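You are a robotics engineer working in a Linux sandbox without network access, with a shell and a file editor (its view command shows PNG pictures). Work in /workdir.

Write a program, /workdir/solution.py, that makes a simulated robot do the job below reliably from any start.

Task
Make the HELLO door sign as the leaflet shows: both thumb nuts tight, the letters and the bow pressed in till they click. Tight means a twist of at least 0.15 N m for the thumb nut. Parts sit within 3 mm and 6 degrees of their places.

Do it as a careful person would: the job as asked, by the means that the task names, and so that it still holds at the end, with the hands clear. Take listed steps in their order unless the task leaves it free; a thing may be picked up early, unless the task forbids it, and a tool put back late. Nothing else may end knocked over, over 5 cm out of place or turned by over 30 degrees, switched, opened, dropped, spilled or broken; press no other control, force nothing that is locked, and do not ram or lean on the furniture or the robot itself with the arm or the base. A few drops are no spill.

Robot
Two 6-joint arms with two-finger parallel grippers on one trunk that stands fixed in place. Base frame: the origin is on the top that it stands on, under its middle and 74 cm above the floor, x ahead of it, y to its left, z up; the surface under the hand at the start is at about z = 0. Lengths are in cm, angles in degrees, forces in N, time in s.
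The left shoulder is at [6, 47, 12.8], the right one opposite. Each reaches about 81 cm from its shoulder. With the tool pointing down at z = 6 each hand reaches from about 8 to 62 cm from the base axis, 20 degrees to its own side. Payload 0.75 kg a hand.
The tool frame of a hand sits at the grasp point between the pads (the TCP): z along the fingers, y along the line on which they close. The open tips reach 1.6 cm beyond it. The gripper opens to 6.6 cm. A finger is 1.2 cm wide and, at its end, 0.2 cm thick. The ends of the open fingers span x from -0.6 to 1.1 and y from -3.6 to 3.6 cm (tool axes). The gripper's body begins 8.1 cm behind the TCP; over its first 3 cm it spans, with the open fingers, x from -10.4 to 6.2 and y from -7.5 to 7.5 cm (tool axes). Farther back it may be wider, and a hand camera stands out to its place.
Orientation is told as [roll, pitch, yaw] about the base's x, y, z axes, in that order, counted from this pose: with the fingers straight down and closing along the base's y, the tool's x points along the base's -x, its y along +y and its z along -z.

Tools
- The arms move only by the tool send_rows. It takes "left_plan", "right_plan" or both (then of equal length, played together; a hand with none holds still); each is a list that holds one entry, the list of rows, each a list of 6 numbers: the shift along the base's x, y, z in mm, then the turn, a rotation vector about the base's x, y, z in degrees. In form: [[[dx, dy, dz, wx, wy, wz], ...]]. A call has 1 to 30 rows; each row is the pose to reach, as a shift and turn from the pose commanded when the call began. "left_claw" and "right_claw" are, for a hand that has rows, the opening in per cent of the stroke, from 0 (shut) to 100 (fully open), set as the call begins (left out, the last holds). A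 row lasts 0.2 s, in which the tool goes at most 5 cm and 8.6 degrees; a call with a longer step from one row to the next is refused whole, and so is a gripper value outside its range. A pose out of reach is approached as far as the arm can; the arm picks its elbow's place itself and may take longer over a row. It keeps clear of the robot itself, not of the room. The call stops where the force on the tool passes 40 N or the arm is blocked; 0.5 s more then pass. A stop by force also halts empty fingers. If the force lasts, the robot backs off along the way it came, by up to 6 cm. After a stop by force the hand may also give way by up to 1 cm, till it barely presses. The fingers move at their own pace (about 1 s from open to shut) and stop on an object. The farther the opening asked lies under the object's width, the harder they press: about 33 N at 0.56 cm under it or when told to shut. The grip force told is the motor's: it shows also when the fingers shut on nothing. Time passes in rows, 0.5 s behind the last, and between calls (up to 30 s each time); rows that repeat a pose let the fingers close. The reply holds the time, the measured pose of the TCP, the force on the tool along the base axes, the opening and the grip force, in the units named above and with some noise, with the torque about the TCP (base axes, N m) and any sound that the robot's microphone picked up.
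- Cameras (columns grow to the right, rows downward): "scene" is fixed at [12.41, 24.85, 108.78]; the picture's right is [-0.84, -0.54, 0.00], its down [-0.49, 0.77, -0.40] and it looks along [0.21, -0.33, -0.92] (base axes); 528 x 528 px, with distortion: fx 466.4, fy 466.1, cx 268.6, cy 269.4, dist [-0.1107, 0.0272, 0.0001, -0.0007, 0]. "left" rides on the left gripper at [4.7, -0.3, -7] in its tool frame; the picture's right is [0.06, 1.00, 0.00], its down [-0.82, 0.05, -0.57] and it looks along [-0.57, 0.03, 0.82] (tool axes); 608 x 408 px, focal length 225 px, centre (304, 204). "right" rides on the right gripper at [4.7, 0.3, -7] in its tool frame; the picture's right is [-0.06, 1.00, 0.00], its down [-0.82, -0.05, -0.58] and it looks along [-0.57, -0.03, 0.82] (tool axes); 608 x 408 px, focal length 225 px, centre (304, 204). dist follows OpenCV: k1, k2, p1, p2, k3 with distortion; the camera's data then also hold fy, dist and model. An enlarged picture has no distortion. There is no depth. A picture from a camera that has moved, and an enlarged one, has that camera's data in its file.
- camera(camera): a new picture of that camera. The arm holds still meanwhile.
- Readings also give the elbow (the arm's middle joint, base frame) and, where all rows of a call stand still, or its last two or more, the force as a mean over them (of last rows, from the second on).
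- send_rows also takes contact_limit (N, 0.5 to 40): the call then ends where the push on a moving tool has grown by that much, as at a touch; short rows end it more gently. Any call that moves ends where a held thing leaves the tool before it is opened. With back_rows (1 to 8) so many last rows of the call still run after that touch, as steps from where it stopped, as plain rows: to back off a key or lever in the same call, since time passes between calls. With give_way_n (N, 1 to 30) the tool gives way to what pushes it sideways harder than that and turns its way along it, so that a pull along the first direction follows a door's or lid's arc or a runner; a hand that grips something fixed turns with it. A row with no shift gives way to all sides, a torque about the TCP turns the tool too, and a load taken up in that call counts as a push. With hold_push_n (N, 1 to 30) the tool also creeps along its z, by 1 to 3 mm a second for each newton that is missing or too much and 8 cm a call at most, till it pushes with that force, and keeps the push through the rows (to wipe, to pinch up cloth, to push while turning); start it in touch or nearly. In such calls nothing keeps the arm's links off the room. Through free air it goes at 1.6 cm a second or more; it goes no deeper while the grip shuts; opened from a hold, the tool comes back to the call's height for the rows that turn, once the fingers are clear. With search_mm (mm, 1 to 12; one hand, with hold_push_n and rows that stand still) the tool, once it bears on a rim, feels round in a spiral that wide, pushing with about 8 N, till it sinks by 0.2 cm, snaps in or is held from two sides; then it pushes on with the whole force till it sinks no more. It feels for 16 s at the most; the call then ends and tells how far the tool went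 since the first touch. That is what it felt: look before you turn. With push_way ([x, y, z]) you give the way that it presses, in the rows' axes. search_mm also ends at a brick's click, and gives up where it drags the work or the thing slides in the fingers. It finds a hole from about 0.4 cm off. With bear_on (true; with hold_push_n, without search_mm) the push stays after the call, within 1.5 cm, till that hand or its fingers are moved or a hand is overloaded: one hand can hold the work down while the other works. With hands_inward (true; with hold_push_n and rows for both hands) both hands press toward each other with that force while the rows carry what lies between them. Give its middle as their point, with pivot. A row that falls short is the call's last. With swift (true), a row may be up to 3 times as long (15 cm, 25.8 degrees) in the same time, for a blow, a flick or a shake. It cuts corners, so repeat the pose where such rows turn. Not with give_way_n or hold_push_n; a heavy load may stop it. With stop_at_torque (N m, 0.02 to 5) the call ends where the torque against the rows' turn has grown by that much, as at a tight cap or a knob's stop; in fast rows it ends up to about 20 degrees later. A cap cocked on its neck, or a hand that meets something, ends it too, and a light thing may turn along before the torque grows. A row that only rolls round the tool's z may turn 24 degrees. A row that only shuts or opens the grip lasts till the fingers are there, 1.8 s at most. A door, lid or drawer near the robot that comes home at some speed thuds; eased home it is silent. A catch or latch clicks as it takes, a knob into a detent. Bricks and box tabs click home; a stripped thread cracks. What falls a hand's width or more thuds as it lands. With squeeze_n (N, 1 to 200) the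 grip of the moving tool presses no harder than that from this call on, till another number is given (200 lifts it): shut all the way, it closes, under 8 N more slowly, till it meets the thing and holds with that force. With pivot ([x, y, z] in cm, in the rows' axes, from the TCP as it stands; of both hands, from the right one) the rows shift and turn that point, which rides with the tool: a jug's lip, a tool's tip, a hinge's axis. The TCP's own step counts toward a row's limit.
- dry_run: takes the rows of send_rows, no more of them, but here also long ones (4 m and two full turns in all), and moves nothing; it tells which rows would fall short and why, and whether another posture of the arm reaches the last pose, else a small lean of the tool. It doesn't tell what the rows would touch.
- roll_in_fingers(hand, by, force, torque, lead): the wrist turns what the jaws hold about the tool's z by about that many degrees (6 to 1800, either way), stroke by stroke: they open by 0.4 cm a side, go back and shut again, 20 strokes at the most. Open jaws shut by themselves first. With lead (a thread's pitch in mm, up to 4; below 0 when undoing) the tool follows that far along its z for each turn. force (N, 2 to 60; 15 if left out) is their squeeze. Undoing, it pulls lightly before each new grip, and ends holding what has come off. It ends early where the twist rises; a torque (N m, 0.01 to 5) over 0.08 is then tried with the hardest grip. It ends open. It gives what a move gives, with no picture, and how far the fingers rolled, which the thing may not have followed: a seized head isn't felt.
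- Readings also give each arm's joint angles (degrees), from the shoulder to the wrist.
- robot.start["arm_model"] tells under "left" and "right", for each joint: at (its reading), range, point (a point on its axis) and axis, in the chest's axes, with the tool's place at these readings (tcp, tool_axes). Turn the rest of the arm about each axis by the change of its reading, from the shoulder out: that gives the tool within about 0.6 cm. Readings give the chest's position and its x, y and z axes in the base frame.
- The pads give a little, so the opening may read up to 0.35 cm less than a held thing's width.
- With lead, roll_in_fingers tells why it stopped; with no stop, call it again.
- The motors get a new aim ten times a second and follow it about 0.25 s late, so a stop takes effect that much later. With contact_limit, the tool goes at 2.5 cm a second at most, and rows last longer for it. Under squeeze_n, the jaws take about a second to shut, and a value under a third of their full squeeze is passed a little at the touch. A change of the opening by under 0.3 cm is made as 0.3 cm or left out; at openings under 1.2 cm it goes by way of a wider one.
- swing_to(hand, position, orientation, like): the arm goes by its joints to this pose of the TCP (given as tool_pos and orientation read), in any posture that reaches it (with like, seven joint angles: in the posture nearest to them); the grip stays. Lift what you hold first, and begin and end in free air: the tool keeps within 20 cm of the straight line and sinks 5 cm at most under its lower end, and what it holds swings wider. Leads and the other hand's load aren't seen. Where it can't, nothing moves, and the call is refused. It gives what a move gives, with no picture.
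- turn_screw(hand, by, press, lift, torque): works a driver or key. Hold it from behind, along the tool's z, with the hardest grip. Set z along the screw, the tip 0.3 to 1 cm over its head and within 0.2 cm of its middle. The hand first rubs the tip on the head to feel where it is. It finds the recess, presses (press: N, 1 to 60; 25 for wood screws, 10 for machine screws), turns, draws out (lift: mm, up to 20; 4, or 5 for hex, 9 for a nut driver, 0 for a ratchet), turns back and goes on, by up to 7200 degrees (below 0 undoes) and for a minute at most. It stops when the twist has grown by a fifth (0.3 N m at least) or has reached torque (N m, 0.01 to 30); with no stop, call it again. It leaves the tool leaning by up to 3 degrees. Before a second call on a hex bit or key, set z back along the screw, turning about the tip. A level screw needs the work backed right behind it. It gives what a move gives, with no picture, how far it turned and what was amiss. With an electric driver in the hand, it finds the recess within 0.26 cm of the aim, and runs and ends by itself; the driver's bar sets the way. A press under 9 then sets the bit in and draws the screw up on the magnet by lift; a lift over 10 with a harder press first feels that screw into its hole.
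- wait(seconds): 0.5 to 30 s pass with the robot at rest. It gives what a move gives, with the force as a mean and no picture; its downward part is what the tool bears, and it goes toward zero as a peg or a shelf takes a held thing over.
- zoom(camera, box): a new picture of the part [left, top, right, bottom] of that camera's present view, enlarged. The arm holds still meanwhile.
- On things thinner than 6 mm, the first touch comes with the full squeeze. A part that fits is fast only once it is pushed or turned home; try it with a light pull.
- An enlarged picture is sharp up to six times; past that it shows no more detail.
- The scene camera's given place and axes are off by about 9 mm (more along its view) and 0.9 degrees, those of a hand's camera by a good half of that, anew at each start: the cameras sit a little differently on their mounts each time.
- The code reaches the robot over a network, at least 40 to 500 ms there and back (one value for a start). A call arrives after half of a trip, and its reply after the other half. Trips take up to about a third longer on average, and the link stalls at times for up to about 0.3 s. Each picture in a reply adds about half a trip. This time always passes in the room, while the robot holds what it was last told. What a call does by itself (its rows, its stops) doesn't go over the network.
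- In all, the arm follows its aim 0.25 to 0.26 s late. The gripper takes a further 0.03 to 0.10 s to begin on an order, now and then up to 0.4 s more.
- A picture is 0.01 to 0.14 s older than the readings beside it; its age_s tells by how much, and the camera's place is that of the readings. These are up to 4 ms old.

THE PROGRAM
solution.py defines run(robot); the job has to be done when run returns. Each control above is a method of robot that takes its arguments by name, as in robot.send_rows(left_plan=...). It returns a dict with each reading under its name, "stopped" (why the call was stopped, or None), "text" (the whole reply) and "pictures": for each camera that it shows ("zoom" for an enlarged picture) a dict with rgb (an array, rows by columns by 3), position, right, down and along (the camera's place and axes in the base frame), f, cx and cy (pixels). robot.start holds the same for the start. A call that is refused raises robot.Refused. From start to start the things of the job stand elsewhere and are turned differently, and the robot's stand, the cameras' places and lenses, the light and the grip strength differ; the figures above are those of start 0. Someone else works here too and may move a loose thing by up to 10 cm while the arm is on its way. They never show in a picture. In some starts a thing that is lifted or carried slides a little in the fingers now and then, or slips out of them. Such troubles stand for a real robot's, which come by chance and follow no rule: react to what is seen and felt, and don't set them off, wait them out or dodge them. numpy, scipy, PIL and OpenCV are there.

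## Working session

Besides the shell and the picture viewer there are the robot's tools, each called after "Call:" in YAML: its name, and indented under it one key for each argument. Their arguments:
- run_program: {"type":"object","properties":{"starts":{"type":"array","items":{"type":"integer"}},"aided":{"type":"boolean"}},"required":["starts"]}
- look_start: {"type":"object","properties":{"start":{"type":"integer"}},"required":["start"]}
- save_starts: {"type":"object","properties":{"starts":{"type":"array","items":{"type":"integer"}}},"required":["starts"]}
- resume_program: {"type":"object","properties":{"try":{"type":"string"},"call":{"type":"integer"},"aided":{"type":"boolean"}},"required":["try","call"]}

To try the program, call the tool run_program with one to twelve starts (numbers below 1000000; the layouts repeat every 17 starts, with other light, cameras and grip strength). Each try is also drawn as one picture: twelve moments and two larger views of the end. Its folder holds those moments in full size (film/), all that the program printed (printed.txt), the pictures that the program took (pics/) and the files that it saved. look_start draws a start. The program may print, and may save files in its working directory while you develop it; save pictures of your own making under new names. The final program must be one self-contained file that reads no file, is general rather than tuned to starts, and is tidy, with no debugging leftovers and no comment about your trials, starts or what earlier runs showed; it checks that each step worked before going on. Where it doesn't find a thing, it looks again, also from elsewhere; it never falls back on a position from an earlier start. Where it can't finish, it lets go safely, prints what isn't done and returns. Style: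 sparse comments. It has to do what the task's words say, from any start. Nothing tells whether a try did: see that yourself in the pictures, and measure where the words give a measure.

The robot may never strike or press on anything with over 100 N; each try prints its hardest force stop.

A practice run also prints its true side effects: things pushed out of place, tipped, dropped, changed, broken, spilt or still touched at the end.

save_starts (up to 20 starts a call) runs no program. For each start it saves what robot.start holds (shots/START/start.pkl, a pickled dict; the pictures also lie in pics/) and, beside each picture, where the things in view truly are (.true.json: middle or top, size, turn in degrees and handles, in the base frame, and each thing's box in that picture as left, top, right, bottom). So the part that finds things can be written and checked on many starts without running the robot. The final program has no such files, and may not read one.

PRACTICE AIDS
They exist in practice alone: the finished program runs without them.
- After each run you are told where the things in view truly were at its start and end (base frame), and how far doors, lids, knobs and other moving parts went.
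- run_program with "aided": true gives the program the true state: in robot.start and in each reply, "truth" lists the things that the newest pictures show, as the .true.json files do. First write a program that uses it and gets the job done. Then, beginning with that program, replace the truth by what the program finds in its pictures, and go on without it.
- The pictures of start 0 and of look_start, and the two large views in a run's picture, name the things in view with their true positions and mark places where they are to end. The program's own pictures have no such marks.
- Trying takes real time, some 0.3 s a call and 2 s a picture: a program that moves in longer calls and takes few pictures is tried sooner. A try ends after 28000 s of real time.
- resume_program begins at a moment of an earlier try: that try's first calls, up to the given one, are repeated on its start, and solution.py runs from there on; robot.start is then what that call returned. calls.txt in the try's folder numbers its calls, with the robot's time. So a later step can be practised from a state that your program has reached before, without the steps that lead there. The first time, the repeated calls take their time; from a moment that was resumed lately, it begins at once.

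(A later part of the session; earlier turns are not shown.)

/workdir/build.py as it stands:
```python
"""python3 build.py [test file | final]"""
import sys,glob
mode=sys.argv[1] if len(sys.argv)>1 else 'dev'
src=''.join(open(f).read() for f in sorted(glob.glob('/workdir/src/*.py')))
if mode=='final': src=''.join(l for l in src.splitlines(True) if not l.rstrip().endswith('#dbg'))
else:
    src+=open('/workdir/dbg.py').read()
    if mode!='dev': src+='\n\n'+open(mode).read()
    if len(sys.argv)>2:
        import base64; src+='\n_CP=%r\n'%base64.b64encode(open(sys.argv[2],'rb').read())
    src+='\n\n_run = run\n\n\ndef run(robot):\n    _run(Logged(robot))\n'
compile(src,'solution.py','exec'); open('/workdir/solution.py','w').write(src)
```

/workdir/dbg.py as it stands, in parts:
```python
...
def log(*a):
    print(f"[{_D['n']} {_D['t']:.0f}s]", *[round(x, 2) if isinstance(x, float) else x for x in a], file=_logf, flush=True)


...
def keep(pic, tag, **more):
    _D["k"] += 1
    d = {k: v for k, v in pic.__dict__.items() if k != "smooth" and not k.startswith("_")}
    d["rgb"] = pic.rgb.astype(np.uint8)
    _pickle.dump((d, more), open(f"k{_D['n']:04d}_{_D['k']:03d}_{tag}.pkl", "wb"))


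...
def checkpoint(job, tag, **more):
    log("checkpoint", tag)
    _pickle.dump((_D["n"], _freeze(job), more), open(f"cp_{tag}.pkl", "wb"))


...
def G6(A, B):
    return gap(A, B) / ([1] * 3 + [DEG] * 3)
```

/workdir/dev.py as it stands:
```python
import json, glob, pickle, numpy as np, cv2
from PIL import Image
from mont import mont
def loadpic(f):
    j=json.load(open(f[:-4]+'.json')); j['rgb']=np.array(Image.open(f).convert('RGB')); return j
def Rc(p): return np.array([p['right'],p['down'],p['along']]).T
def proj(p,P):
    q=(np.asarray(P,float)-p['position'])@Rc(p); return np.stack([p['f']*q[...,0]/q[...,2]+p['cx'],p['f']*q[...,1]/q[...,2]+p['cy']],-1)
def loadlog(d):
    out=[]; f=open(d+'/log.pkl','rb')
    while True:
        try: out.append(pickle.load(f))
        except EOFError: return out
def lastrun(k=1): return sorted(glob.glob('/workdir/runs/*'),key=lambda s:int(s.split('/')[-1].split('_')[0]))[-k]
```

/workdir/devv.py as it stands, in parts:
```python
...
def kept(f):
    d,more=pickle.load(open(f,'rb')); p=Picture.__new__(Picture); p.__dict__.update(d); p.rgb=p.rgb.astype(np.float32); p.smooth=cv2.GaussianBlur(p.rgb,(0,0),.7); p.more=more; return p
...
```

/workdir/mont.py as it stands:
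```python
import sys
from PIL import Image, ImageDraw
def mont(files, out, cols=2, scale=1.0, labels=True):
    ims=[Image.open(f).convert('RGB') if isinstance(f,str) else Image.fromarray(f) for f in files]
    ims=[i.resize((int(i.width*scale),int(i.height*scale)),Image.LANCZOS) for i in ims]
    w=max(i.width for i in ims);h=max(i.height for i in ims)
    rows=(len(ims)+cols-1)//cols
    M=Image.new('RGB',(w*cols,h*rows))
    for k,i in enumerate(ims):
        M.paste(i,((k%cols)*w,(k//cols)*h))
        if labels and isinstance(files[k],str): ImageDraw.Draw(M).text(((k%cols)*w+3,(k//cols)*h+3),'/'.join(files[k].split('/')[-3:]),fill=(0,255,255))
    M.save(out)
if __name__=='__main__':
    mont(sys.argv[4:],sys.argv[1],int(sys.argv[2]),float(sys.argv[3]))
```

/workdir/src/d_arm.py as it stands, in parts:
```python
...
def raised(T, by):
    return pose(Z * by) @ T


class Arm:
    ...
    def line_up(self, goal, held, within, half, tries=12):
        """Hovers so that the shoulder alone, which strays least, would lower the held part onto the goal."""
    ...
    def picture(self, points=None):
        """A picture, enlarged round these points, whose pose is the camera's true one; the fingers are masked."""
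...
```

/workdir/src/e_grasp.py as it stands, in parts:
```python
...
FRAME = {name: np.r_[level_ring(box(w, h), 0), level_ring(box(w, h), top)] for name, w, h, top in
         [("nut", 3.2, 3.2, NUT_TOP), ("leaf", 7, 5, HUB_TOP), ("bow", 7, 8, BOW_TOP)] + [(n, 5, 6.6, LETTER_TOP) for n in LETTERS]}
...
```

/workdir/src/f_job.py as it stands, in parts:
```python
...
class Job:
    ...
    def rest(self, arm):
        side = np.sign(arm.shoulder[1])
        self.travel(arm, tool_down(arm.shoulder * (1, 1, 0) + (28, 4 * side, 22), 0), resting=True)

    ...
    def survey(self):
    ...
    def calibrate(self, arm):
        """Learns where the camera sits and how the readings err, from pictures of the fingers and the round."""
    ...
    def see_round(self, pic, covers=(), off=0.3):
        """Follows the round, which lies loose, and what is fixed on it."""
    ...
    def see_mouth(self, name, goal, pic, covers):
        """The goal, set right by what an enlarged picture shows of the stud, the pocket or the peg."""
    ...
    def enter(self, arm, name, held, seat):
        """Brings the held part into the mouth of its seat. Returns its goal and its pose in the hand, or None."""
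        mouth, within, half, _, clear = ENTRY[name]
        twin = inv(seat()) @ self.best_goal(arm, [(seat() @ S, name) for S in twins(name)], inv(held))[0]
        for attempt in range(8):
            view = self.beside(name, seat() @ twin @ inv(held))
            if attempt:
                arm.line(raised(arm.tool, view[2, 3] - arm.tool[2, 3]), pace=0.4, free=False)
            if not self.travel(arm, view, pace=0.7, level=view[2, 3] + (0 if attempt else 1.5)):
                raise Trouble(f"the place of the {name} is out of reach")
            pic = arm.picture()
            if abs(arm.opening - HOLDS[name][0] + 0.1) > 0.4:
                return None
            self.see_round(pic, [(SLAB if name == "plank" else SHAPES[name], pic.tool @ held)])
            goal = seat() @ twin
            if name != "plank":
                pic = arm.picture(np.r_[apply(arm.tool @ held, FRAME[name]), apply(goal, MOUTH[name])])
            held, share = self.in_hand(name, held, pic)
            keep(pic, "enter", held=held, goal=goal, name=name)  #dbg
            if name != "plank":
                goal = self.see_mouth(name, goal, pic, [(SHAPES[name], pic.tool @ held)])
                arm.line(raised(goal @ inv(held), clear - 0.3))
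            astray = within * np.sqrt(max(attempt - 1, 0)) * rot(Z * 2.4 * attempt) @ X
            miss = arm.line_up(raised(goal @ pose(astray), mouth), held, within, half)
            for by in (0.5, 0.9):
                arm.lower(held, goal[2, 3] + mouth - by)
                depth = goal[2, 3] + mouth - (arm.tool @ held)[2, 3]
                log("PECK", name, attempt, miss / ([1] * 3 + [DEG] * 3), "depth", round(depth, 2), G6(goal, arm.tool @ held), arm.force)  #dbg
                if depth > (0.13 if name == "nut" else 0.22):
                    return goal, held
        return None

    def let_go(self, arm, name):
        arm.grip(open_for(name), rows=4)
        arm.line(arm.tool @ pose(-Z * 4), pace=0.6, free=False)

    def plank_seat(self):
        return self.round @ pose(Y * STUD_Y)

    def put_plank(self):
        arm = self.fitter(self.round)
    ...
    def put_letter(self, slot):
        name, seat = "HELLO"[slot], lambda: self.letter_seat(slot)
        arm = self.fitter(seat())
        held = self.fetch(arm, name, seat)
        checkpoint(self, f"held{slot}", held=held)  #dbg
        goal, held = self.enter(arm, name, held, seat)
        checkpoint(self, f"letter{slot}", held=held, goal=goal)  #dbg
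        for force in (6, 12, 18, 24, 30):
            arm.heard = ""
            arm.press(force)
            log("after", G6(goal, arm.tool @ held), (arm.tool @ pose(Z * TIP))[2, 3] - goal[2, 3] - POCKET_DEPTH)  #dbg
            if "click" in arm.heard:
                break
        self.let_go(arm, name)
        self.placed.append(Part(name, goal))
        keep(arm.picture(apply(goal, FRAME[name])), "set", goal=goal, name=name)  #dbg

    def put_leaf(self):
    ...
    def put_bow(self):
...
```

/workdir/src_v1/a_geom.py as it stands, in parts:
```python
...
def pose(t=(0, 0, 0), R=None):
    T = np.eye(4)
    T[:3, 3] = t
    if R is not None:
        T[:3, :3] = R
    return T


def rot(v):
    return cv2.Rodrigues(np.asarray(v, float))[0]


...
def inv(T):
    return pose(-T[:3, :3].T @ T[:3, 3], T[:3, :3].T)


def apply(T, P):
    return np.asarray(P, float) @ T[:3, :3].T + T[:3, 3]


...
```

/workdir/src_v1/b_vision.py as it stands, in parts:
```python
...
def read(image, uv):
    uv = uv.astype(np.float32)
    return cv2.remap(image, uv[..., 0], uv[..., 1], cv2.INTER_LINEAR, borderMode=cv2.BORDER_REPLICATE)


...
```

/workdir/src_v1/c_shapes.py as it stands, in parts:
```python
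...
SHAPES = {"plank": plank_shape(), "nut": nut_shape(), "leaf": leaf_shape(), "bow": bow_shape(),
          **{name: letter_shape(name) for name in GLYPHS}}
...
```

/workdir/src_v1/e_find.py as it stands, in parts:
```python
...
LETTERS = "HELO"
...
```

```bash
cd /workdir && python3 - <<'E'
from dev import *
L=loadlog('runs/020_start0')
np.set_printoptions(precision=1,suppress=True,linewidth=200)
off=467-(len(L)-1)
tot=np.zeros(6)
for n in list(range(284,294))+list(range(346,355)):
    name,kw,r=L[n-off]
    if name!='send_rows': continue
    rows=np.array(kw['right_plan'][0]); k=np.abs(rows[:,2]).argmax()
    print(n,round(r['time'],1),'peak',rows[k],'last',rows[-1,2],'z',r['right_tool_pos'][2],'F',r['right_ft_force'],r.get('right_mean force'),'T',r['right_wrist_torque'])
E
```

```text
284 634.5 peak [-0.  -0.   1.9 -0.  -0.   0.1] last 1.918 z 6.3 F [-2.2, -2.6, -1.6] None T [0.19, -0.11, -0.01]
285 636.0 peak [-0.1  0.   0.1 -0.   0.  -0. ] last 0.059 z 6.29 F [-1.3, -2.0, -0.7] None T [0.06, -0.03, -0.03]
286 638.0 peak [ -1.2  -2.  -22.9  -2.    1.2  -0. ] last -12.106 z 5.47 F [2.9, 3.3, 1.2] None T [0.01, 0.04, 0.0]
287 639.9 peak [ -0.8  -1.8 -14.6  -1.2   0.8  -0.1] last -3.857 z 5.19 F [4.6, 5.8, 7.3] None T [-0.13, 0.06, 0.01]
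288 642.0 peak [ -3.6  -7.6 -31.   -3.1   1.8   0. ] last -30.956 z 4.99 F [4.9, 8.1, 22.4] [5.93, 8.61, 22.95] T [-0.13, -0.06, 0.04]
289 643.3 peak [ 5.2  8.  34.1  4.  -2.5 -0.1] last 34.129 z 5.02 F [-6.8, -9.4, -4.4] None T [0.11, -0.09, 0.01]
290 645.5 peak [ -9.4 -15.2 -58.5  -6.1   3.8   0. ] last -58.5 z 4.82 F [5.8, 8.6, 34.6] [5.44, 8.32, 31.49] T [-0.11, -0.12, 0.04]
291 646.8 peak [ 9.4 15.1 56.8  6.  -3.9 -0. ] last 56.801 z 4.87 F [-3.9, -4.7, -3.7] None T [0.02, -0.3, -0.02]
292 648.4 peak [-14.1 -22.7 -80.4  -8.6   5.3   0.1] last -80.369 z 4.86 F [1.9, 2.4, 4.0] None T [-0.15, -0.22, -0.04]
293 650.0 peak [-17.6 -28.  -87.3  -9.4   6.    0.1] last -87.346 z 4.85 F [-1.0, -0.2, 2.1] None T [-0.14, -0.3, -0.06]
346 735.4 peak [-0.   0.   0.1 -0.  -0.   0.1] last 0.126 z 6.45 F [-1.7, -4.7, -1.7] None T [0.23, -0.11, 0.02]
347 736.9 peak [-0.   0.   0.2  0.  -0.  -0. ] last 0.215 z 6.46 F [-1.0, -3.7, -1.8] None T [0.22, -0.11, 0.0]
348 738.8 peak [ -1.2  -2.2 -23.1  -2.1   1.4  -0. ] last -12.557 z 5.31 F [0.4, -1.3, -1.0] None T [0.06, 0.03, 0.01]
349 740.9 peak [ -4.8  -8.  -32.7  -3.5   2.3  -0.1] last -32.728 z 5.14 F [3.9, 5.6, 23.8] [3.53, 5.22, 21.97] T [-0.1, 0.28, 0.01]
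350 742.2 peak [ 6.   8.1 32.3  3.6 -2.3  0. ] last 32.335 z 5.17 F [1.5, 1.4, 0.0] None T [0.14, -0.03, 0.0]
351 744.3 peak [ -9.9 -14.6 -54.6  -5.8   4.    0. ] last -54.626 z 4.97 F [-2.2, -2.8, 28.5] [2.68, 3.3, 30.02] T [0.22, -0.2, 0.02]
352 745.6 peak [ 9.8 14.6 52.9  5.9 -4.  -0. ] last 52.909 z 5.01 F [-2.8, -1.8, -2.0] None T [0.14, -0.07, -0.02]
353 747.6 peak [-14.9 -21.8 -74.9  -8.1   5.5   0. ] last -74.881 z 4.82 F [3.2, 3.9, 4.3] [5.35, 6.41, 41.3] T [-0.19, 0.26, 0.04]
354 749.2 peak [-18.3 -26.4 -80.6  -8.8   6.    0. ] last -80.639 z 4.82 F [1.7, 3.4, 3.7] None T [-0.15, 0.29, 0.03]
```

```bash
cd /workdir && python3 - <<'E'
s=open('src/f_job.py').read()
a=s.index("            astray = within"); b=s.index("            for by in (0.5, 0.9):")
s=s[:a]+'''            astray = within * np.sqrt(max(attempt - 1, 0)) * rot(Z * 2.4 * attempt) @ X
            miss = arm.line_up(raised(goal @ pose(astray), mouth), held, within * (1 if name == "plank" else 3), half)
            for look in range(0 if name == "plank" else 2):
                on_round = inv(self.round) @ goal
                pic = arm.picture()
                keep(pic, "hoverwide", held=held, goal=goal, name=name, round=self.round, placed=[(p.name, p.T) for p in self.placed])  #dbg
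                self.see_round(pic, [(SHAPES[name], pic.tool @ held)])
                goal2 = self.round @ on_round
                pic = arm.picture(apply(arm.tool @ held, FRAME[name] * (1.5, 1.3, 1)))
                keep(pic, "hover", held=held, goal=goal, name=name, round=self.round, placed=[(p.name, p.T) for p in self.placed])  #dbg
                log("HOVER wide", name, G6(goal, goal2))  #dbg
                if name in LETTERS:
                    goal2 = self.see_mouth(name, goal, pic, [(SHAPES[name], pic.tool @ held)])
                    log("HOVER zoom", name, G6(goal, goal2))  #dbg
                goal = goal2
                if not look:
                    miss = arm.line_up(raised(goal @ pose(astray), mouth), held, within, half)
'''+s[b:]
s=s.replace("for force in (6, 12, 18, 24, 30):","for force in (3, 6, 10):").replace('"click" in arm.heard','"heard" in arm.heard')
s=s.replace("for attempt in range(8):\n            view","for attempt in range(5):\n            view")
open('src/f_job.py','w').write(s)
E
cat > x9.py <<'E'
def run(robot):
    j=Job(robot); j.survey()
    j.calibrate(j.right); j.calibrate(j.left)
    try:
        j.put_plank(); j.rest(j.right)
        checkpoint(j,'planked')
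        j.put_leaf()
        checkpoint(j,'leafed')
        for k in (2,4,0): j.put_letter(k)
        checkpoint(j,'lettered')
        j.put_bow()
    except Exception as e:
        import traceback; log(traceback.format_exc())
E
python3 build.py x9.py
```

```text
(no output)
```

Call:
run_program:
  starts: [0,1,3,5,8]

```text
start 0: the program ran to its end; ended at 341 s after 202 calls; force stops 0; side effects: ds l is still touched; picture: runs/021_start0/film.png
truly, at the start (base frame, cm): sign plank middle [50.5, 20.5, 1.5], turned -90.0 degrees; leaf spray middle [37.3, 24.5, 1.7], turned -52.0 degrees; thumb nut middle [40.2, -47.6, 2.0], turned 76.0 degrees; thumb nut middle [20.9, -35.0, 2.0], turned 80.0 degrees; h-shaped letter middle [55.4, -34.4, 1.8], turned 94.0 degrees; e-shaped letter middle [46.3, -49.0, 1.8], turned -136.0 degrees; l-shaped letter middle [59.0, -41.6, 0.9], turned -36.0 degrees; l-shaped letter middle [28.0, -45.6, 1.8], turned 47.0 degrees; o-shaped letter middle [50.2, -42.2, 1.8], turned 53.0 degrees; yellow bow middle [18.3, 12.4, 1.7], turned -173.0 degrees; door round middle [38.4, -9.0, 2.5], turned -90.0 degrees; sign board middle [38.0, -9.0, 1.4], turned -90.0 degrees
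truly, at the end (base frame, cm): sign plank middle [35.4, -8.9, 2.7], turned -90.0 degrees; leaf spray middle [46.0, -9.0, 2.9], turned -90.0 degrees; thumb nut middle [40.2, -47.6, 2.0], turned 76.0 degrees; thumb nut middle [20.9, -35.0, 2.0], turned 80.0 degrees; h-shaped letter middle [55.4, -34.4, 1.8], turned 94.0 degrees; e-shaped letter middle [46.3, -49.0, 1.8], turned -136.0 degrees; l-shaped letter middle [35.2, -8.4, 4.2], turned -90.0 degrees; l-shaped letter middle [28.0, -45.6, 1.8], turned 47.0 degrees; o-shaped letter middle [50.2, -42.2, 1.8], turned 53.0 degrees; yellow bow middle [18.3, 12.4, 1.7], turned -173.0 degrees; door round middle [38.4, -9.0, 2.5], turned -90.0 degrees; sign board middle [38.0, -9.0, 1.4], turned -90.0 degrees; door sign leaflet middle [67.9, -8.0, 13.3], turned -92.0 degrees

start 1: the program ran to its end; ended at 344 s after 212 calls; force stops 0; side effects: ds l is still touched; picture: runs/021_start1/film.png
truly, at the start (base frame, cm): sign plank middle [50.5, 20.5, 1.5], turned -90.0 degrees; leaf spray middle [39.5, 21.0, 1.7], turned -86.0 degrees; thumb nut middle [28.2, -49.5, 2.0], turned 70.0 degrees; thumb nut middle [53.3, -35.9, 2.0], turned 112.0 degrees; h-shaped letter middle [51.4, -30.5, 1.8], turned 100.0 degrees; e-shaped letter middle [52.8, -46.5, 1.8], turned 135.0 degrees; l-shaped letter middle [43.9, -34.1, 1.8], turned -113.0 degrees; l-shaped letter middle [25.6, -33.1, 1.8], turned 68.0 degrees; o-shaped letter middle [49.1, -55.6, 1.6], turned 78.0 degrees; yellow bow middle [31.8, 16.2, 2.2], turned 89.0 degrees; door round middle [38.4, -9.0, 2.5], turned -90.0 degrees
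truly, at the end (base frame, cm): sign plank middle [35.6, -8.9, 2.7], turned -90.0 degrees; leaf spray middle [46.0, -9.0, 2.9], turned -90.0 degrees; thumb nut middle [28.2, -49.5, 2.0], turned 70.0 degrees; thumb nut middle [53.3, -35.9, 2.0], turned 112.0 degrees; h-shaped letter middle [51.4, -30.5, 1.8], turned 100.0 degrees; e-shaped letter middle [52.8, -46.5, 1.8], turned 135.0 degrees; l-shaped letter middle [35.7, -8.5, 4.2], turned -91.0 degrees; l-shaped letter middle [25.6, -33.1, 1.8], turned 68.0 degrees; o-shaped letter middle [49.1, -55.6, 1.6], turned 78.0 degrees; yellow bow middle [28.8, 5.7, 3.2], turned 105.0 degrees; door round middle [38.4, -9.0, 2.5], turned -90.0 degrees; sign board middle [38.0, -9.0, 1.4], turned -90.0 degrees; door sign leaflet middle [68.9, -2.0, 13.3], turned -87.0 degrees

start 3: the program ran to its end; ended at 451 s after 264 calls; force stops 0; side effects: ds o is still touched; ds o does not stay where it was left; picture: runs/021_start3/film.png
truly, at the start (base frame, cm): sign plank middle [50.5, 20.5, 1.5], turned -90.0 degrees; leaf spray middle [37.9, 25.5, 1.7], turned 80.0 degrees; thumb nut middle [26.0, -44.8, 2.0], turned -132.0 degrees; thumb nut middle [46.6, -54.3, 2.0], turned -168.0 degrees; h-shaped letter middle [56.2, -35.4, 1.6], turned -76.0 degrees; e-shaped letter middle [34.6, -34.1, 1.8], turned -116.0 degrees; l-shaped letter middle [36.2, -54.0, 1.8], turned -28.0 degrees; l-shaped letter middle [45.4, -44.1, 1.8], turned 90.0 degrees; o-shaped letter middle [25.8, -28.8, 1.8], turned 104.0 degrees; yellow bow middle [23.1, 13.0, 2.2], turned -28.0 degrees; door round middle [38.4, -9.0, 2.5], turned -90.0 degrees; sign board middle [38.0, -9.0, 1.4], turned -90.0 degrees
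truly, at the end (base frame, cm): sign plank middle [35.5, -9.2, 2.7], turned -90.0 degrees; leaf spray middle [46.0, -9.1, 2.9], turned -90.0 degrees; thumb nut middle [26.0, -44.8, 2.0], turned -132.0 degrees; thumb nut middle [46.6, -54.3, 2.0], turned -168.0 degrees; h-shaped letter middle [56.3, -35.4, 1.6], turned -76.0 degrees; e-shaped letter middle [34.6, -34.1, 1.8], turned -116.0 degrees; l-shaped letter middle [36.2, -54.0, 1.8], turned -28.0 degrees; l-shaped letter middle [35.5, -9.2, 3.8], turned -90.0 degrees; o-shaped letter middle [35.6, -17.6, 4.0], turned -91.0 degrees; yellow bow middle [23.1, 13.0, 2.2], turned -28.0 degrees; door round middle [38.4, -9.1, 2.5], turned -90.0 degrees; sign board middle [38.0, -9.0, 1.4], turned -90.0 degrees; door sign leaflet middle [69.2, -2.7, 13.3], turned -88.0 degrees

start 5: the program ran to its end; ended at 488 s after 307 calls; force stops 0; side effects: ds plank is still touched; ds o is still touched; picture: runs/021_start5/film.png
truly, at the start (base frame, cm): sign plank middle [50.5, 20.5, 1.5], turned -90.0 degrees; leaf spray middle [39.4, 25.6, 1.7], turned -86.0 degrees; thumb nut middle [56.8, -39.4, 1.1], turned -167.0 degrees; thumb nut middle [48.4, -46.0, 2.0], turned -66.0 degrees; h-shaped letter middle [51.0, -35.8, 1.8], turned 49.0 degrees; e-shaped letter middle [37.0, -42.6, 1.8], turned -153.0 degrees; l-shaped letter middle [25.7, -48.6, 1.8], turned -58.0 degrees; l-shaped letter middle [20.3, -30.2, 1.8], turned 94.0 degrees; o-shaped letter middle [22.2, -38.6, 1.8], turned -20.0 degrees; yellow bow middle [24.7, 14.9, 2.6], turned 73.0 degrees
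truly, at the end (base frame, cm): sign plank middle [35.3, -9.1, 2.7], turned -90.0 degrees; leaf spray middle [45.9, -9.1, 2.9], turned -90.0 degrees; thumb nut middle [56.8, -39.4, 1.1], turned -167.0 degrees; thumb nut middle [48.4, -46.0, 2.0], turned -66.0 degrees; h-shaped letter middle [51.0, -35.8, 1.8], turned 49.0 degrees; e-shaped letter middle [37.0, -42.6, 1.8], turned -153.0 degrees; l-shaped letter middle [25.7, -48.6, 1.8], turned -58.0 degrees; l-shaped letter middle [35.3, -9.1, 3.8], turned -90.0 degrees; o-shaped letter middle [35.3, -17.5, 3.9], turned 90.0 degrees; yellow bow middle [24.7, 14.9, 2.6], turned 73.0 degrees; door round middle [38.3, -9.1, 2.5], turned -90.0 degrees; sign board middle [38.0, -9.0, 1.4], turned -90.0 degrees; door sign leaflet middle [68.4, -15.0, 13.3], turned -88.0 degrees

start 8: the program ran to its end; ended at 499 s after 341 calls; force stops 0; side effects: ds h is still touched; picture: runs/021_start8/film.png
truly, at the start (base frame, cm): sign plank middle [55.2, 29.2, 1.5], turned 75.0 degrees; leaf spray middle [38.6, 21.1, 1.7], turned -86.0 degrees; thumb nut middle [41.3, -53.4, 2.0], turned 92.0 degrees; thumb nut middle [31.6, -41.6, 2.0], turned 149.0 degrees; h-shaped letter middle [53.4, -48.1, 1.8], turned -12.0 degrees; e-shaped letter middle [34.8, -49.9, 1.8], turned -64.0 degrees; l-shaped letter middle [21.0, -29.2, 1.8], turned -166.0 degrees; l-shaped letter middle [49.9, -38.5, 1.8], turned -179.0 degrees; o-shaped letter middle [23.4, -41.6, 1.8], turned 150.0 degrees; yellow bow middle [19.4, 17.3, 2.5], turned -12.0 degrees; door round middle [38.4, -9.0, 2.5], turned -90.0 degrees; sign board middle [38.0, -9.0, 1.4], turned -90.0 degrees
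truly, at the end (base frame, cm): sign plank middle [35.6, -9.1, 2.7], turned -90.0 degrees; leaf spray middle [46.0, -9.0, 2.9], turned 90.0 degrees; thumb nut middle [41.3, -53.4, 2.0], turned 92.0 degrees; thumb nut middle [31.6, -41.6, 2.0], turned 149.0 degrees; h-shaped letter middle [35.9, -0.7, 4.2], turned -90.0 degrees; e-shaped letter middle [34.8, -49.9, 1.8], turned -64.0 degrees; l-shaped letter middle [35.6, -9.1, 3.7], turned -90.0 degrees; l-shaped letter middle [49.9, -38.5, 1.8], turned -179.0 degrees; o-shaped letter middle [35.6, -17.5, 3.7], turned -90.0 degrees; yellow bow middle [19.4, 17.3, 2.5], turned -12.0 degrees; door round middle [38.4, -9.0, 2.5], turned -90.0 degrees; sign board middle [38.0, -9.0, 1.4], turned -90.0 degrees; door sign leaflet middle [68.8, -11.1, 13.3], turned -92.0 degrees
```

```bash
cd /workdir; for d in runs/021*; do echo == $d; grep "HOVER\|PECK\|heard\|Error\|Trouble\|down\|pressed" $d/log.txt | sed 's/PECK \([a-zA-Z]*\) \(.\) \[[^]]*\]/PECK \1 \2/' | cut -c1-105 | head -36; done
```

```text
== runs/021_start0
[54 108s] PECK plank 0 depth 0.09 [-0.12  0.01  2.01  0.08  0.31  0.01] [-3.2 -1.3  0.2]
[55 110s] PECK plank 0 depth 0.1 [-0.14  0.05  2.    0.08  0.42  0.01] [-2.2 -0.7  3.6]
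[60 118s] PECK plank 1 depth 0.48 [ 0.07 -0.02  1.62 -0.45 -0.17 -0.05] [ 2.6  4.  -0.6]
[61 120s] down [-0.01  0.02 -0.12 -0.05 -0.05 -0.15]
[105 210s] HOVER wide leaf [0.06 0.01 0.01 0.   0.   0.08]
[107 210s] HOVER wide leaf [-0.01  0.   -0.    0.    0.    0.01]
[108 213s] PECK leaf 0 depth 0.5 [ 0.08  0.    1.3  -0.36 -0.28  0.05] [ 1.6  1.7 -1.5]
[109 215s] down [ 0.06  0.05  0.09  0.13  0.03 -0.14]
[134 256s] HOVER wide L [ 0.    0.07  0.01 -0.   -0.   -0.03]
[134 256s] HOVER zoom L [-0.18 -0.05 -0.05  0.13 -0.43  0.04]
[136 256s] HOVER wide L [ 0.  0.  0. -0. -0. -0.]
[136 256s] HOVER zoom L [-0.18 -0.05 -0.05  0.12 -0.44  0.04]
[137 259s] PECK L 0 depth -0.05 [ 0.31  0.08  0.48 -0.15  1.09 -0.21] [-5.  -7.1 -0.5]
[138 261s] PECK L 0 depth -0.01 [ 0.36  0.05  0.44 -0.24  0.89 -0.2 ] [-2.1 -2.7  1. ]
[147 271s] HOVER wide L [ 0.02  0.08 -0.01 -0.   -0.   -0.03]
[147 271s] HOVER zoom L [-0.16 -0.06 -0.06  0.11 -0.42  0.05]
[153 278s] HOVER wide L [-0.   -0.    0.02 -0.   -0.   -0.02]
[153 278s] HOVER zoom L [-0.17 -0.06 -0.06  0.09 -0.43  0.07]
[154 281s] PECK L 1 depth -0.09 [ 0.05 -0.05  0.53 -0.46  0.8  -0.01] [-0.8 -2.1  0.2]
[155 283s] PECK L 1 depth -0.08 [ 0.05 -0.06  0.52 -0.56  0.79 -0.11] [-5.  -7.6  0.1]
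[163 291s] HOVER wide L [ 0.02  0.08  0.02 -0.   -0.   -0.04]
[163 291s] HOVER zoom L [-0.17 -0.07 -0.05  0.09 -0.42  0.06]
[170 300s] HOVER wide L [ 0.03 -0.01 -0.02  0.    0.    0.  ]
[170 300s] HOVER zoom L [-0.18 -0.06 -0.06  0.06 -0.44  0.05]
[171 302s] PECK L 2 depth -0.09 [ 0.1   0.01  0.53  0.21  0.7  -0.01] [-0.8 -2.3  1.8]
[172 304s] PECK L 2 depth -0.09 [ 0.09  0.02  0.53  0.32  0.6  -0.01] [-4.8 -8.7  0.7]
[181 314s] HOVER wide L [ 0.03  0.07  0.   -0.   -0.   -0.  ]
[181 314s] HOVER zoom L [-0.16 -0.06 -0.06  0.12 -0.41  0.06]
[185 318s] HOVER wide L [0.   0.01 0.03 0.   0.   0.02]
[185 318s] HOVER zoom L [-0.18 -0.05 -0.06  0.1  -0.44  0.06]
[186 320s] PECK L 3 depth -0.12 [ 0.11  0.13  0.56 -0.14  0.29  0.03] [-6.4 -9.2 -0.6]
[187 322s] PECK L 3 depth -0.11 [ 0.07  0.14  0.55 -0.24  0.39  0.13] [-3.7 -3.5  3.6]
[196 332s] HOVER wide L [ 0.02  0.08 -0.01 -0.   -0.   -0.03]
[196 332s] HOVER zoom L [-0.18 -0.06 -0.06  0.1  -0.44  0.07]
[200 336s] HOVER wide L [-0.01 -0.01  0.01 -0.   -0.   -0.  ]
[200 336s] HOVER zoom L [-0.18 -0.05 -0.05  0.11 -0.45  0.07]
== runs/021_start1
[55 106s] PECK plank 0 depth 0.43 [ 0.19 -0.06  1.67 -0.49 -0.44 -0.08] [-4.2 -3.7 -4.3]
[56 108s] down [ 0.03  0.06 -0.06 -0.02 -0.11 -0.08]
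[97 197s] HOVER wide leaf [ 0.14  0.03  0.05 -0.   -0.   -0.08]
[102 202s] HOVER wide leaf [-0.01  0.02  0.02 -0.   -0.   -0.08]
[103 204s] PECK leaf 0 depth 0.38 [ 0.01 -0.05  1.42 -0.82 -0.68  0.04] [-6.4 -6.6 -3.6]
[104 206s] down [-0.04  0.01  0.1   0.16  0.15  0.06]
[125 237s] HOVER wide L [-0.04  0.11  0.02 -0.   -0.   -0.02]
[125 237s] HOVER zoom L [-0.12  0.08 -0.06 -0.07 -0.28  0.  ]
[138 254s] HOVER wide L [ 0.02  0.02  0.   -0.    0.   -0.01]
[138 254s] HOVER zoom L [-0.12  0.08 -0.06 -0.04 -0.22  0.04]
[139 256s] PECK L 0 depth -0.11 [ 0.07 -0.05  0.55 -0.03  0.07 -0.17] [-1.7 -3.   4.4]
[140 258s] PECK L 0 depth -0.1 [ 0.06 -0.04  0.54 -0.24 -0.13 -0.07] [-0.3 -0.5  7.8]
[148 266s] HOVER wide L [-0.02  0.09  0.01 -0.   -0.   -0.01]
[148 266s] HOVER zoom L [-0.12  0.08 -0.06 -0.05 -0.25  0.  ]
[155 274s] HOVER wide L [ 0.    0.   -0.01 -0.    0.   -0.03]
[155 274s] HOVER zoom L [-0.12  0.08 -0.06 -0.02 -0.24  0.03]
[156 276s] PECK L 1 depth -0.06 [ 0.12 -0.07  0.5   0.05  0.74 -0.19] [-2.3 -2.3  1.8]
[157 278s] PECK L 1 depth -0.04 [ 0.11 -0.05  0.48 -0.07  0.75 -0.09] [-4.4 -6.3  3.4]
[166 288s] HOVER wide L [-0.03  0.1   0.03 -0.   -0.   -0.01]
[166 288s] HOVER zoom L [-0.12  0.08 -0.06 -0.03 -0.25  0.02]
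[175 299s] HOVER wide L [0.01 0.01 0.03 0.   0.   0.  ]
[175 299s] HOVER zoom L [-0.12  0.08 -0.06 -0.02 -0.22  0.01]
[176 301s] PECK L 2 depth -0.11 [ 0.2  -0.11  0.54 -0.08  0.17  0.22] [-4.5 -7.5 -0.7]
[177 303s] PECK L 2 depth -0.1 [ 0.16 -0.09  0.54 -0.08  0.27  0.23] [-1.5 -2.4  3.4]
[185 311s] HOVER wide L [-0.01  0.12  0.02 -0.   -0.   -0.03]
[185 311s] HOVER zoom L [-0.15  0.07 -0.05  0.   -0.25  0.03]
[195 323s] HOVER wide L [-0.   -0.03  0.03  0.    0.    0.02]
[195 323s] HOVER zoom L [-0.12  0.08 -0.07 -0.01 -0.23  0.01]
[196 326s] PECK L 3 depth -0.11 [ 0.18 -0.04  0.55 -0.09  0.19  0.03] [0.  0.8 3.3]
[197 327s] PECK L 3 depth -0.11 [ 0.17 -0.03  0.54 -0.2   0.09  0.13] [0.9 1.6 8. ]
[205 335s] HOVER wide L [-0.02  0.12  0.03  0.    0.    0.  ]
[205 335s] HOVER zoom L [-0.12  0.08 -0.06 -0.04 -0.23  0.  ]
[210 340s] HOVER wide L [ 0.01 -0.01  0.01 -0.    0.   -0.  ]
[210 340s] HOVER zoom L [-0.12  0.09 -0.06 -0.03 -0.21  0.02]
[211 342s] PECK L 4 depth -0.1 [-0.03  0.01  0.54  0.15  0.47  0.06] [-0.7 -1.   0.7]
[212 344s] PECK L 4 depth -0.07 [-0.09  0.04  0.51  0.05  0.37  0.06] [-2.  -1.6  4.9]
== runs/021_start3
[57 114s] PECK plank 0 depth 0.26 [-0.03 -0.04  1.84 -0.26 -0.46 -0.04] [ 0.6  0.2 -0.7]
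[58 116s] down [-0.05 -0.01 -0.02  0.16  0.01 -0.05]
[98 201s] HOVER wide leaf [-0.01 -0.02 -0.02 -0.    0.   -0.  ]
[105 209s] HOVER wide leaf [ 0.01  0.01 -0.01 -0.    0.   -0.02]
[106 212s] PECK leaf 0 depth -0.03 [ 0.01  0.06  1.83 -0.13  0.19 -0.05] [-5.7 -4.5 -1. ]
[107 214s] PECK leaf 0 depth 0.04 [-0.02  0.08  1.76 -0.13  0.29 -0.05] [-5.6 -5.1 -1.8]
[115 222s] HOVER wide leaf [-0.03 -0.03 -0.01 -0.    0.   -0.04]
[118 224s] HOVER wide leaf [ 0.01  0.   -0.01  0.   -0.    0.  ]
[119 227s] PECK leaf 1 depth 0.01 [-0.02  0.02  1.79 -0.06  0.25  0.06] [3.6 3.9 1.3]
[120 229s] PECK leaf 1 depth 0.55 [-0.   -0.11  1.25 -0.37  0.06  0.06] [ 2.7  2.5 -0.6]
[121 231s] down [-0.04 -0.03  0.11  0.04  0.24  0.05]
[145 276s] HOVER wide L [ 0.04 -0.    0.02 -0.   -0.   -0.04]
[145 276s] HOVER zoom L [ 0.03 -0.03 -0.03  0.01 -0.14 -0.01]
[149 280s] HOVER wide L [ 0.03 -0.02 -0.01 -0.   -0.   -0.  ]
[149 280s] HOVER zoom L [ 0.02 -0.03 -0.04 -0.01 -0.17  0.  ]
[150 283s] PECK L 0 depth 0.07 [-0.02  0.    0.37 -0.38  0.16  0.18] [-0.6  0.  -1.7]
[151 285s] PECK L 0 depth 0.34 [ 0.02 -0.06  0.1  -0.59 -0.03  0.17] [1.1 2.2 3.3]
[152 287s] pressed 3 [-0.57 -1.58  9.97] [ 36.2  -10.2    4.98]
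[154 291s] pressed 6 [ 3.19  4.54 20.85] [ 36.17 -10.18   4.92]
[156 294s] pressed 10 [ 2.18  2.41 28.02] [ 36.17 -10.18   4.9 ]
[186 350s] HOVER wide O [-0.05  0.01 -0.02 -0.    0.   -0.11]
[186 350s] HOVER zoom O [ 0.14 -0.   -0.06  0.08  0.06 -0.06]
[192 357s] HOVER wide O [-0.01 -0.   -0.    0.   -0.   -0.01]
[192 357s] HOVER zoom O [ 0.14 -0.01 -0.05  0.07  0.05 -0.05]
[193 360s] PECK O 0 depth -0.03 [-0.32  0.04  0.47 -0.43  0.27 -0.08] [-2.5  0.1  3.3]
[194 362s] PECK O 0 depth 0.18 [-0.31 -0.05  0.26 -0.83  0.08  0.01] [-3.1 -3.6  1.7]
[203 372s] HOVER wide O [-0.02  0.   -0.01 -0.    0.   -0.1 ]
[203 372s] HOVER zoom O [ 0.13  0.03 -0.05  0.12  0.05  0.05]
[211 382s] HOVER wide O [ 0.    0.01  0.01 -0.    0.    0.01]
[211 382s] HOVER zoom O [ 0.14  0.03 -0.05  0.09  0.05  0.06]
[212 384s] PECK O 1 depth -0.1 [-0.2  -0.01  0.54 -0.41 -0.38 -0.27] [-1.2 -1.1  1.7]
[213 386s] PECK O 1 depth 0.0 [-0.27 -0.07  0.43 -0.62 -0.57 -0.17] [-4.9 -4.1  3.1]
[221 395s] HOVER wide O [-0.02 -0.01  0.01 -0.    0.   -0.09]
[221 395s] HOVER zoom O [ 0.13  0.04 -0.03  0.12  0.04  0.04]
[229 405s] HOVER wide O [-0.02 -0.01 -0.    0.   -0.   -0.  ]
[229 405s] HOVER zoom O [ 0.13  0.04 -0.05  0.11  0.04  0.05]
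== runs/021_start5
[54 106s] PECK plank 0 depth 0.07 [-0.07  0.07  2.03  0.21  0.12  0.06] [1.3 2.2 1.6]
[55 108s] PECK plank 0 depth 0.07 [-0.08  0.08  2.03  0.21  0.11  0.16] [-2.6 -2.7  5. ]
[61 117s] PECK plank 1 depth 0.59 [ 0.04 -0.04  1.51 -0.5  -0.59  0.05] [-1.6 -3.5 -3.9]
[62 119s] down [-0.01  0.02 -0.07 -0.11 -0.29  0.12]
[101 201s] HOVER wide leaf [ 0.01 -0.03 -0.03 -0.   -0.   -0.02]
[106 206s] HOVER wide leaf [-0.06  0.   -0.02  0.    0.    0.05]
[107 209s] PECK leaf 0 depth -0.07 [ 0.    0.04  1.87 -0.19  0.06 -0.  ] [7.2 7.  4.3]
[108 211s] PECK leaf 0 depth 0.12 [-0.07  0.07  1.68 -0.19  0.07 -0.  ] [-4.1 -2.9 -0.5]
[116 219s] HOVER wide leaf [ 0.02 -0.02 -0.02 -0.    0.   -0.15]
[120 222s] HOVER wide leaf [-0.05  0.   -0.    0.   -0.    0.12]
[121 225s] PECK leaf 1 depth -0.08 [ 0.02 -0.    1.88 -0.14 -0.17 -0.08] [-2.1 -2.7 -1.2]
[122 227s] PECK leaf 1 depth -0.02 [-0.03 -0.01  1.82 -0.14 -0.17 -0.08] [-0.6  0.4  2.7]
[130 235s] HOVER wide leaf [-0.08 -0.03 -0.   -0.   -0.   -0.  ]
[134 239s] HOVER wide leaf [-0.01  0.02 -0.01 -0.   -0.   -0.01]
[135 241s] PECK leaf 2 depth -0.05 [ 0.   -0.02  1.85  0.1  -0.    0.11] [5.4 4.5 3. ]
[136 243s] PECK leaf 2 depth -0.02 [-0.03 -0.03  1.82  0.11  0.1   0.12] [-3.2 -2.2  1.7]
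[144 251s] HOVER wide leaf [-0.08 -0.02 -0.03 -0.   -0.   -0.  ]
[148 255s] HOVER wide leaf [ 0.02  0.   -0.01 -0.   -0.   -0.04]
[149 257s] PECK leaf 3 depth -0.03 [-0.03  0.05  1.83  0.02  0.05  0.11] [-5.9 -4.2 -1.9]
[150 259s] PECK leaf 3 depth 0.11 [-0.05  0.06  1.69 -0.08  0.06  0.11] [-1.2 -0.5  2.4]
[158 267s] HOVER wide leaf [-0.06 -0.03 -0.01 -0.   -0.   -0.03]
[163 272s] HOVER wide leaf [-0.02 -0.   -0.01 -0.   -0.   -0.01]
[164 275s] PECK leaf 4 depth 0.11 [-0.08  0.06  1.69  0.33 -0.01  0.09] [8.1 8.2 4. ]
[165 277s] PECK leaf 4 depth 0.81 [-0.04  0.06  0.99 -0.08 -0.5   0.1 ] [-3.1 -3.3 -3.3]
[166 279s] down [-0.09  0.08  0.15  0.43  0.09  0.05]
[189 322s] HOVER wide L [-0.03 -0.06  0.07 -0.   -0.   -0.01]
[189 322s] HOVER zoom L [-0.07 -0.   -0.06 -0.15 -0.16  0.02]
[195 328s] HOVER wide L [-0.01  0.04 -0.03 -0.    0.   -0.  ]
[195 328s] HOVER zoom L [-0.06 -0.   -0.06 -0.14 -0.17  0.02]
[196 331s] PECK L 0 depth 0.19 [ 0.07 -0.05  0.25 -0.11  0.19 -0.07] [1.7 2.3 0.6]
[197 333s] PECK L 0 depth 0.2 [ 0.05 -0.04  0.24 -0.11  0.19 -0.07] [-1.4 -3.3  3.1]
[205 342s] HOVER wide L [-0.04 -0.07  0.03  0.    0.    0.  ]
[205 342s] HOVER zoom L [-0.02 -0.07 -0.06 -0.13 -0.16  0.01]
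[207 342s] HOVER wide L [-0.01  0.   -0.01  0.   -0.    0.  ]
[207 342s] HOVER zoom L [-0.01 -0.07 -0.05 -0.15 -0.17  0.01]
[208 345s] PECK L 1 depth 0.18 [0.07 0.13 0.26 0.06 0.03 0.11] [1.8 1.7 0. ]
== runs/021_start8
[56 110s] PECK plank 0 depth 0.33 [-0.04 -0.13  1.77 -0.24 -0.45  0.04] [ 0.  -0.6 -2. ]
[57 112s] down [-0.05 -0.12 -0.04  0.16  0.05  0.08]
[96 183s] HOVER wide leaf [-0.   -0.    0.04  0.    0.   -0.14]
[102 189s] HOVER wide leaf [-0.06 -0.02  0.01 -0.   -0.    0.08]
[103 191s] PECK leaf 0 depth 0.1 [ 0.04  0.01  1.7  -0.28 -0.27  0.36] [-9.8 -8.3 -2.4]
[104 192s] PECK leaf 0 depth 0.12 [ 0.03 -0.    1.68 -0.28 -0.17  0.37] [7.5 7.7 5.9]
[112 199s] HOVER wide leaf [-0.05  0.05  0.03  0.    0.   -0.03]
[116 202s] HOVER wide leaf [-0.01  0.01  0.    0.    0.   -0.02]
[117 204s] PECK leaf 1 depth 0.06 [ 0.02 -0.01  1.74 -0.03 -0.04  0.09] [-3.8 -3.2 -1.6]
[118 206s] PECK leaf 1 depth 0.18 [ 0.04 -0.04  1.62 -0.24 -0.23  0.09] [-11.2 -11.2  -2.3]
[126 213s] HOVER wide leaf [-0.06  0.    0.03  0.    0.    0.04]
[130 216s] HOVER wide leaf [ 0.05 -0.01 -0.01 -0.   -0.   -0.13]
[131 218s] PECK leaf 2 depth -0.0 [-0.01 -0.02  1.8   0.21  0.1   0.34] [-9.  -8.  -2.6]
[132 220s] PECK leaf 2 depth 0.63 [ 0.09 -0.09  1.17 -0.19 -0.29  0.34] [-1.2 -0.2 -1.5]
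[133 222s] down [ 0.05 -0.12  0.16  0.11  0.01  0.07]
[158 270s] HOVER wide L [ 0.07  0.01  0.04 -0.   -0.   -0.02]
[158 270s] HOVER zoom L [ 0.03 -0.05 -0.07  0.12 -0.19  0.05]
[162 272s] HOVER wide L [-0.01 -0.   -0.02 -0.   -0.   -0.01]
[162 272s] HOVER zoom L [ 0.04 -0.05 -0.07  0.08 -0.17  0.04]
[163 274s] PECK L 0 depth -0.13 [-0.04  0.08  0.57 -0.46  0.07  0.1 ] [-6.  -8.2 -1.8]
[164 276s] PECK L 0 depth 0.22 [ 0.03  0.04  0.22 -0.77 -0.32  0.18] [-2.9 -2.3  4.7]
[172 283s] HOVER wide L [0.02 0.02 0.02 0.   0.   0.02]
[172 283s] HOVER zoom L [ 0.05 -0.02 -0.06  0.05 -0.2   0.06]
[180 292s] HOVER wide L [-0.   -0.01 -0.01 -0.   -0.   -0.01]
[180 292s] HOVER zoom L [ 0.05 -0.02 -0.06  0.04 -0.21  0.07]
[181 294s] PECK L 1 depth 0.04 [-0.02  0.02  0.4  -0.27  0.1  -0.07] [-1.3 -0.1  3.1]
[182 296s] PECK L 1 depth 0.28 [-0.01 -0.02  0.16 -0.48 -0.1  -0.08] [1.3 1.2 5.4]
[183 298s] pressed 3 [ 2.    3.74 11.27] [34.2  -6.84  5.12]
[185 301s]   <send_rows> heard: snap
[185 301s] pressed 6 [ 3.28  4.26 19.82] [34.22 -6.82  4.98]
[210 345s] HOVER wide O [-0.04  0.02  0.01 -0.    0.   -0.08]
[210 345s] HOVER zoom O [ 0.12  0.02 -0.07  0.08  0.09 -0.02]
[219 355s] HOVER wide O [ 0.   -0.    0.01  0.   -0.   -0.03]
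[219 355s] HOVER zoom O [ 0.12  0.02 -0.08  0.05  0.08  0.  ]
[220 357s] PECK O 0 depth -0.14 [-0.17  0.03  0.58 -0.2  -0.1   0.11] [-5.9 -4.9  0.4]
[221 359s] PECK O 0 depth -0.12 [-0.18  0.03  0.56 -0.2  -0.1   0.11] [-4.8 -3.6  7.2]
```

```bash
cd /workdir && python3 - <<'E'
import re,glob,numpy as np
np.set_printoptions(precision=2,suppress=True,linewidth=200)
for d in sorted(glob.glob('runs/021*')):
    vec=lambda l:np.array(re.findall(r'\[([-\d. e+]+)\]',l)[0].split(),float)
    rows={}; last=None; st=0; mouths=[]
    for l in open(d+'/log.txt'):
        if 'in hand' in l: st=1; mouths=[]
        if ' mouth ' in l and st==1: view=vec(l); st=2
        if 'HOVER wide' in l and st==2: w=vec(l)
        if 'HOVER zoom' in l and st==2:
            rows.setdefault(l.split()[4],[]).append(np.r_[w[[0,1,2,5]],(vec(l)-view)[[0,1,2,5]]]); st=0
    for k,v in rows.items():
        v=np.array(v); print(d[-7:],k,len(v),'wide',v[:,:4].mean(0),v[:,:2].std(0),'zoom',v[:,4:].mean(0),v[:,4:6].std(0))
E
```

```text
_start0 L 5 wide [ 0.02  0.08  0.   -0.03] [0.01 0.  ] zoom [-0.02 -0.   -0.01  0.05] [0.01 0.  ]
_start1 L 5 wide [-0.02  0.11  0.02 -0.01] [0.01 0.01] zoom [ 0.   -0.    0.    0.02] [0.02 0.01]
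_start3 L 1 wide [ 0.04  0.    0.02 -0.04] [0. 0.] zoom [-0.06 -0.01  0.    0.07] [0. 0.]
_start3 O 5 wide [-0.03  0.    0.01 -0.1 ] [0.01 0.01] zoom [ 0.04 -0.01 -0.    0.13] [0.01 0.  ]
_start5 L 2 wide [-0.04 -0.07  0.05 -0.01] [0.01 0.01] zoom [-0.   -0.01 -0.01  0.01] [0.01 0.01]
_start5 O 5 wide [-0.05 -0.03  0.02 -0.11] [0.01 0.01] zoom [ 0.01 -0.    0.    0.16] [0.01 0.  ]
_start8 L 2 wide [0.05 0.01 0.03 0.  ] [0.03 0.01] zoom [-0.03  0.   -0.01  0.06] [0.01 0.  ]
_start8 O 2 wide [-0.03  0.01  0.01 -0.07] [0.01 0.01] zoom [ 0.04  0.   -0.01  0.08] [0. 0.]
_start8 H 5 wide [ 0.04 -0.    0.01  0.01] [0.01 0.02] zoom [-0.04 -0.   -0.02 -0.01] [0.01 0.  ]
```

```bash
cd /workdir && python3 - <<'E'
from devv import *
fs=[sorted(glob.glob('runs/021_start5/k*_enter.pkl'))[2],sorted(glob.glob('runs/021_start5/k*_hover.pkl'))[0],sorted(glob.glob('runs/021_start5/k*_hoverwide.pkl'))[0],sorted(glob.glob('runs/021_start8/k*_hover.pkl'))[-1]]
ims=[kept(f).rgb.astype(np.uint8) for f in fs]
cv2.imwrite('v/a.png',np.vstack([np.hstack(ims[:2]),np.hstack(ims[2:])])[...,::-1])
E
```

```text
(no output)
```

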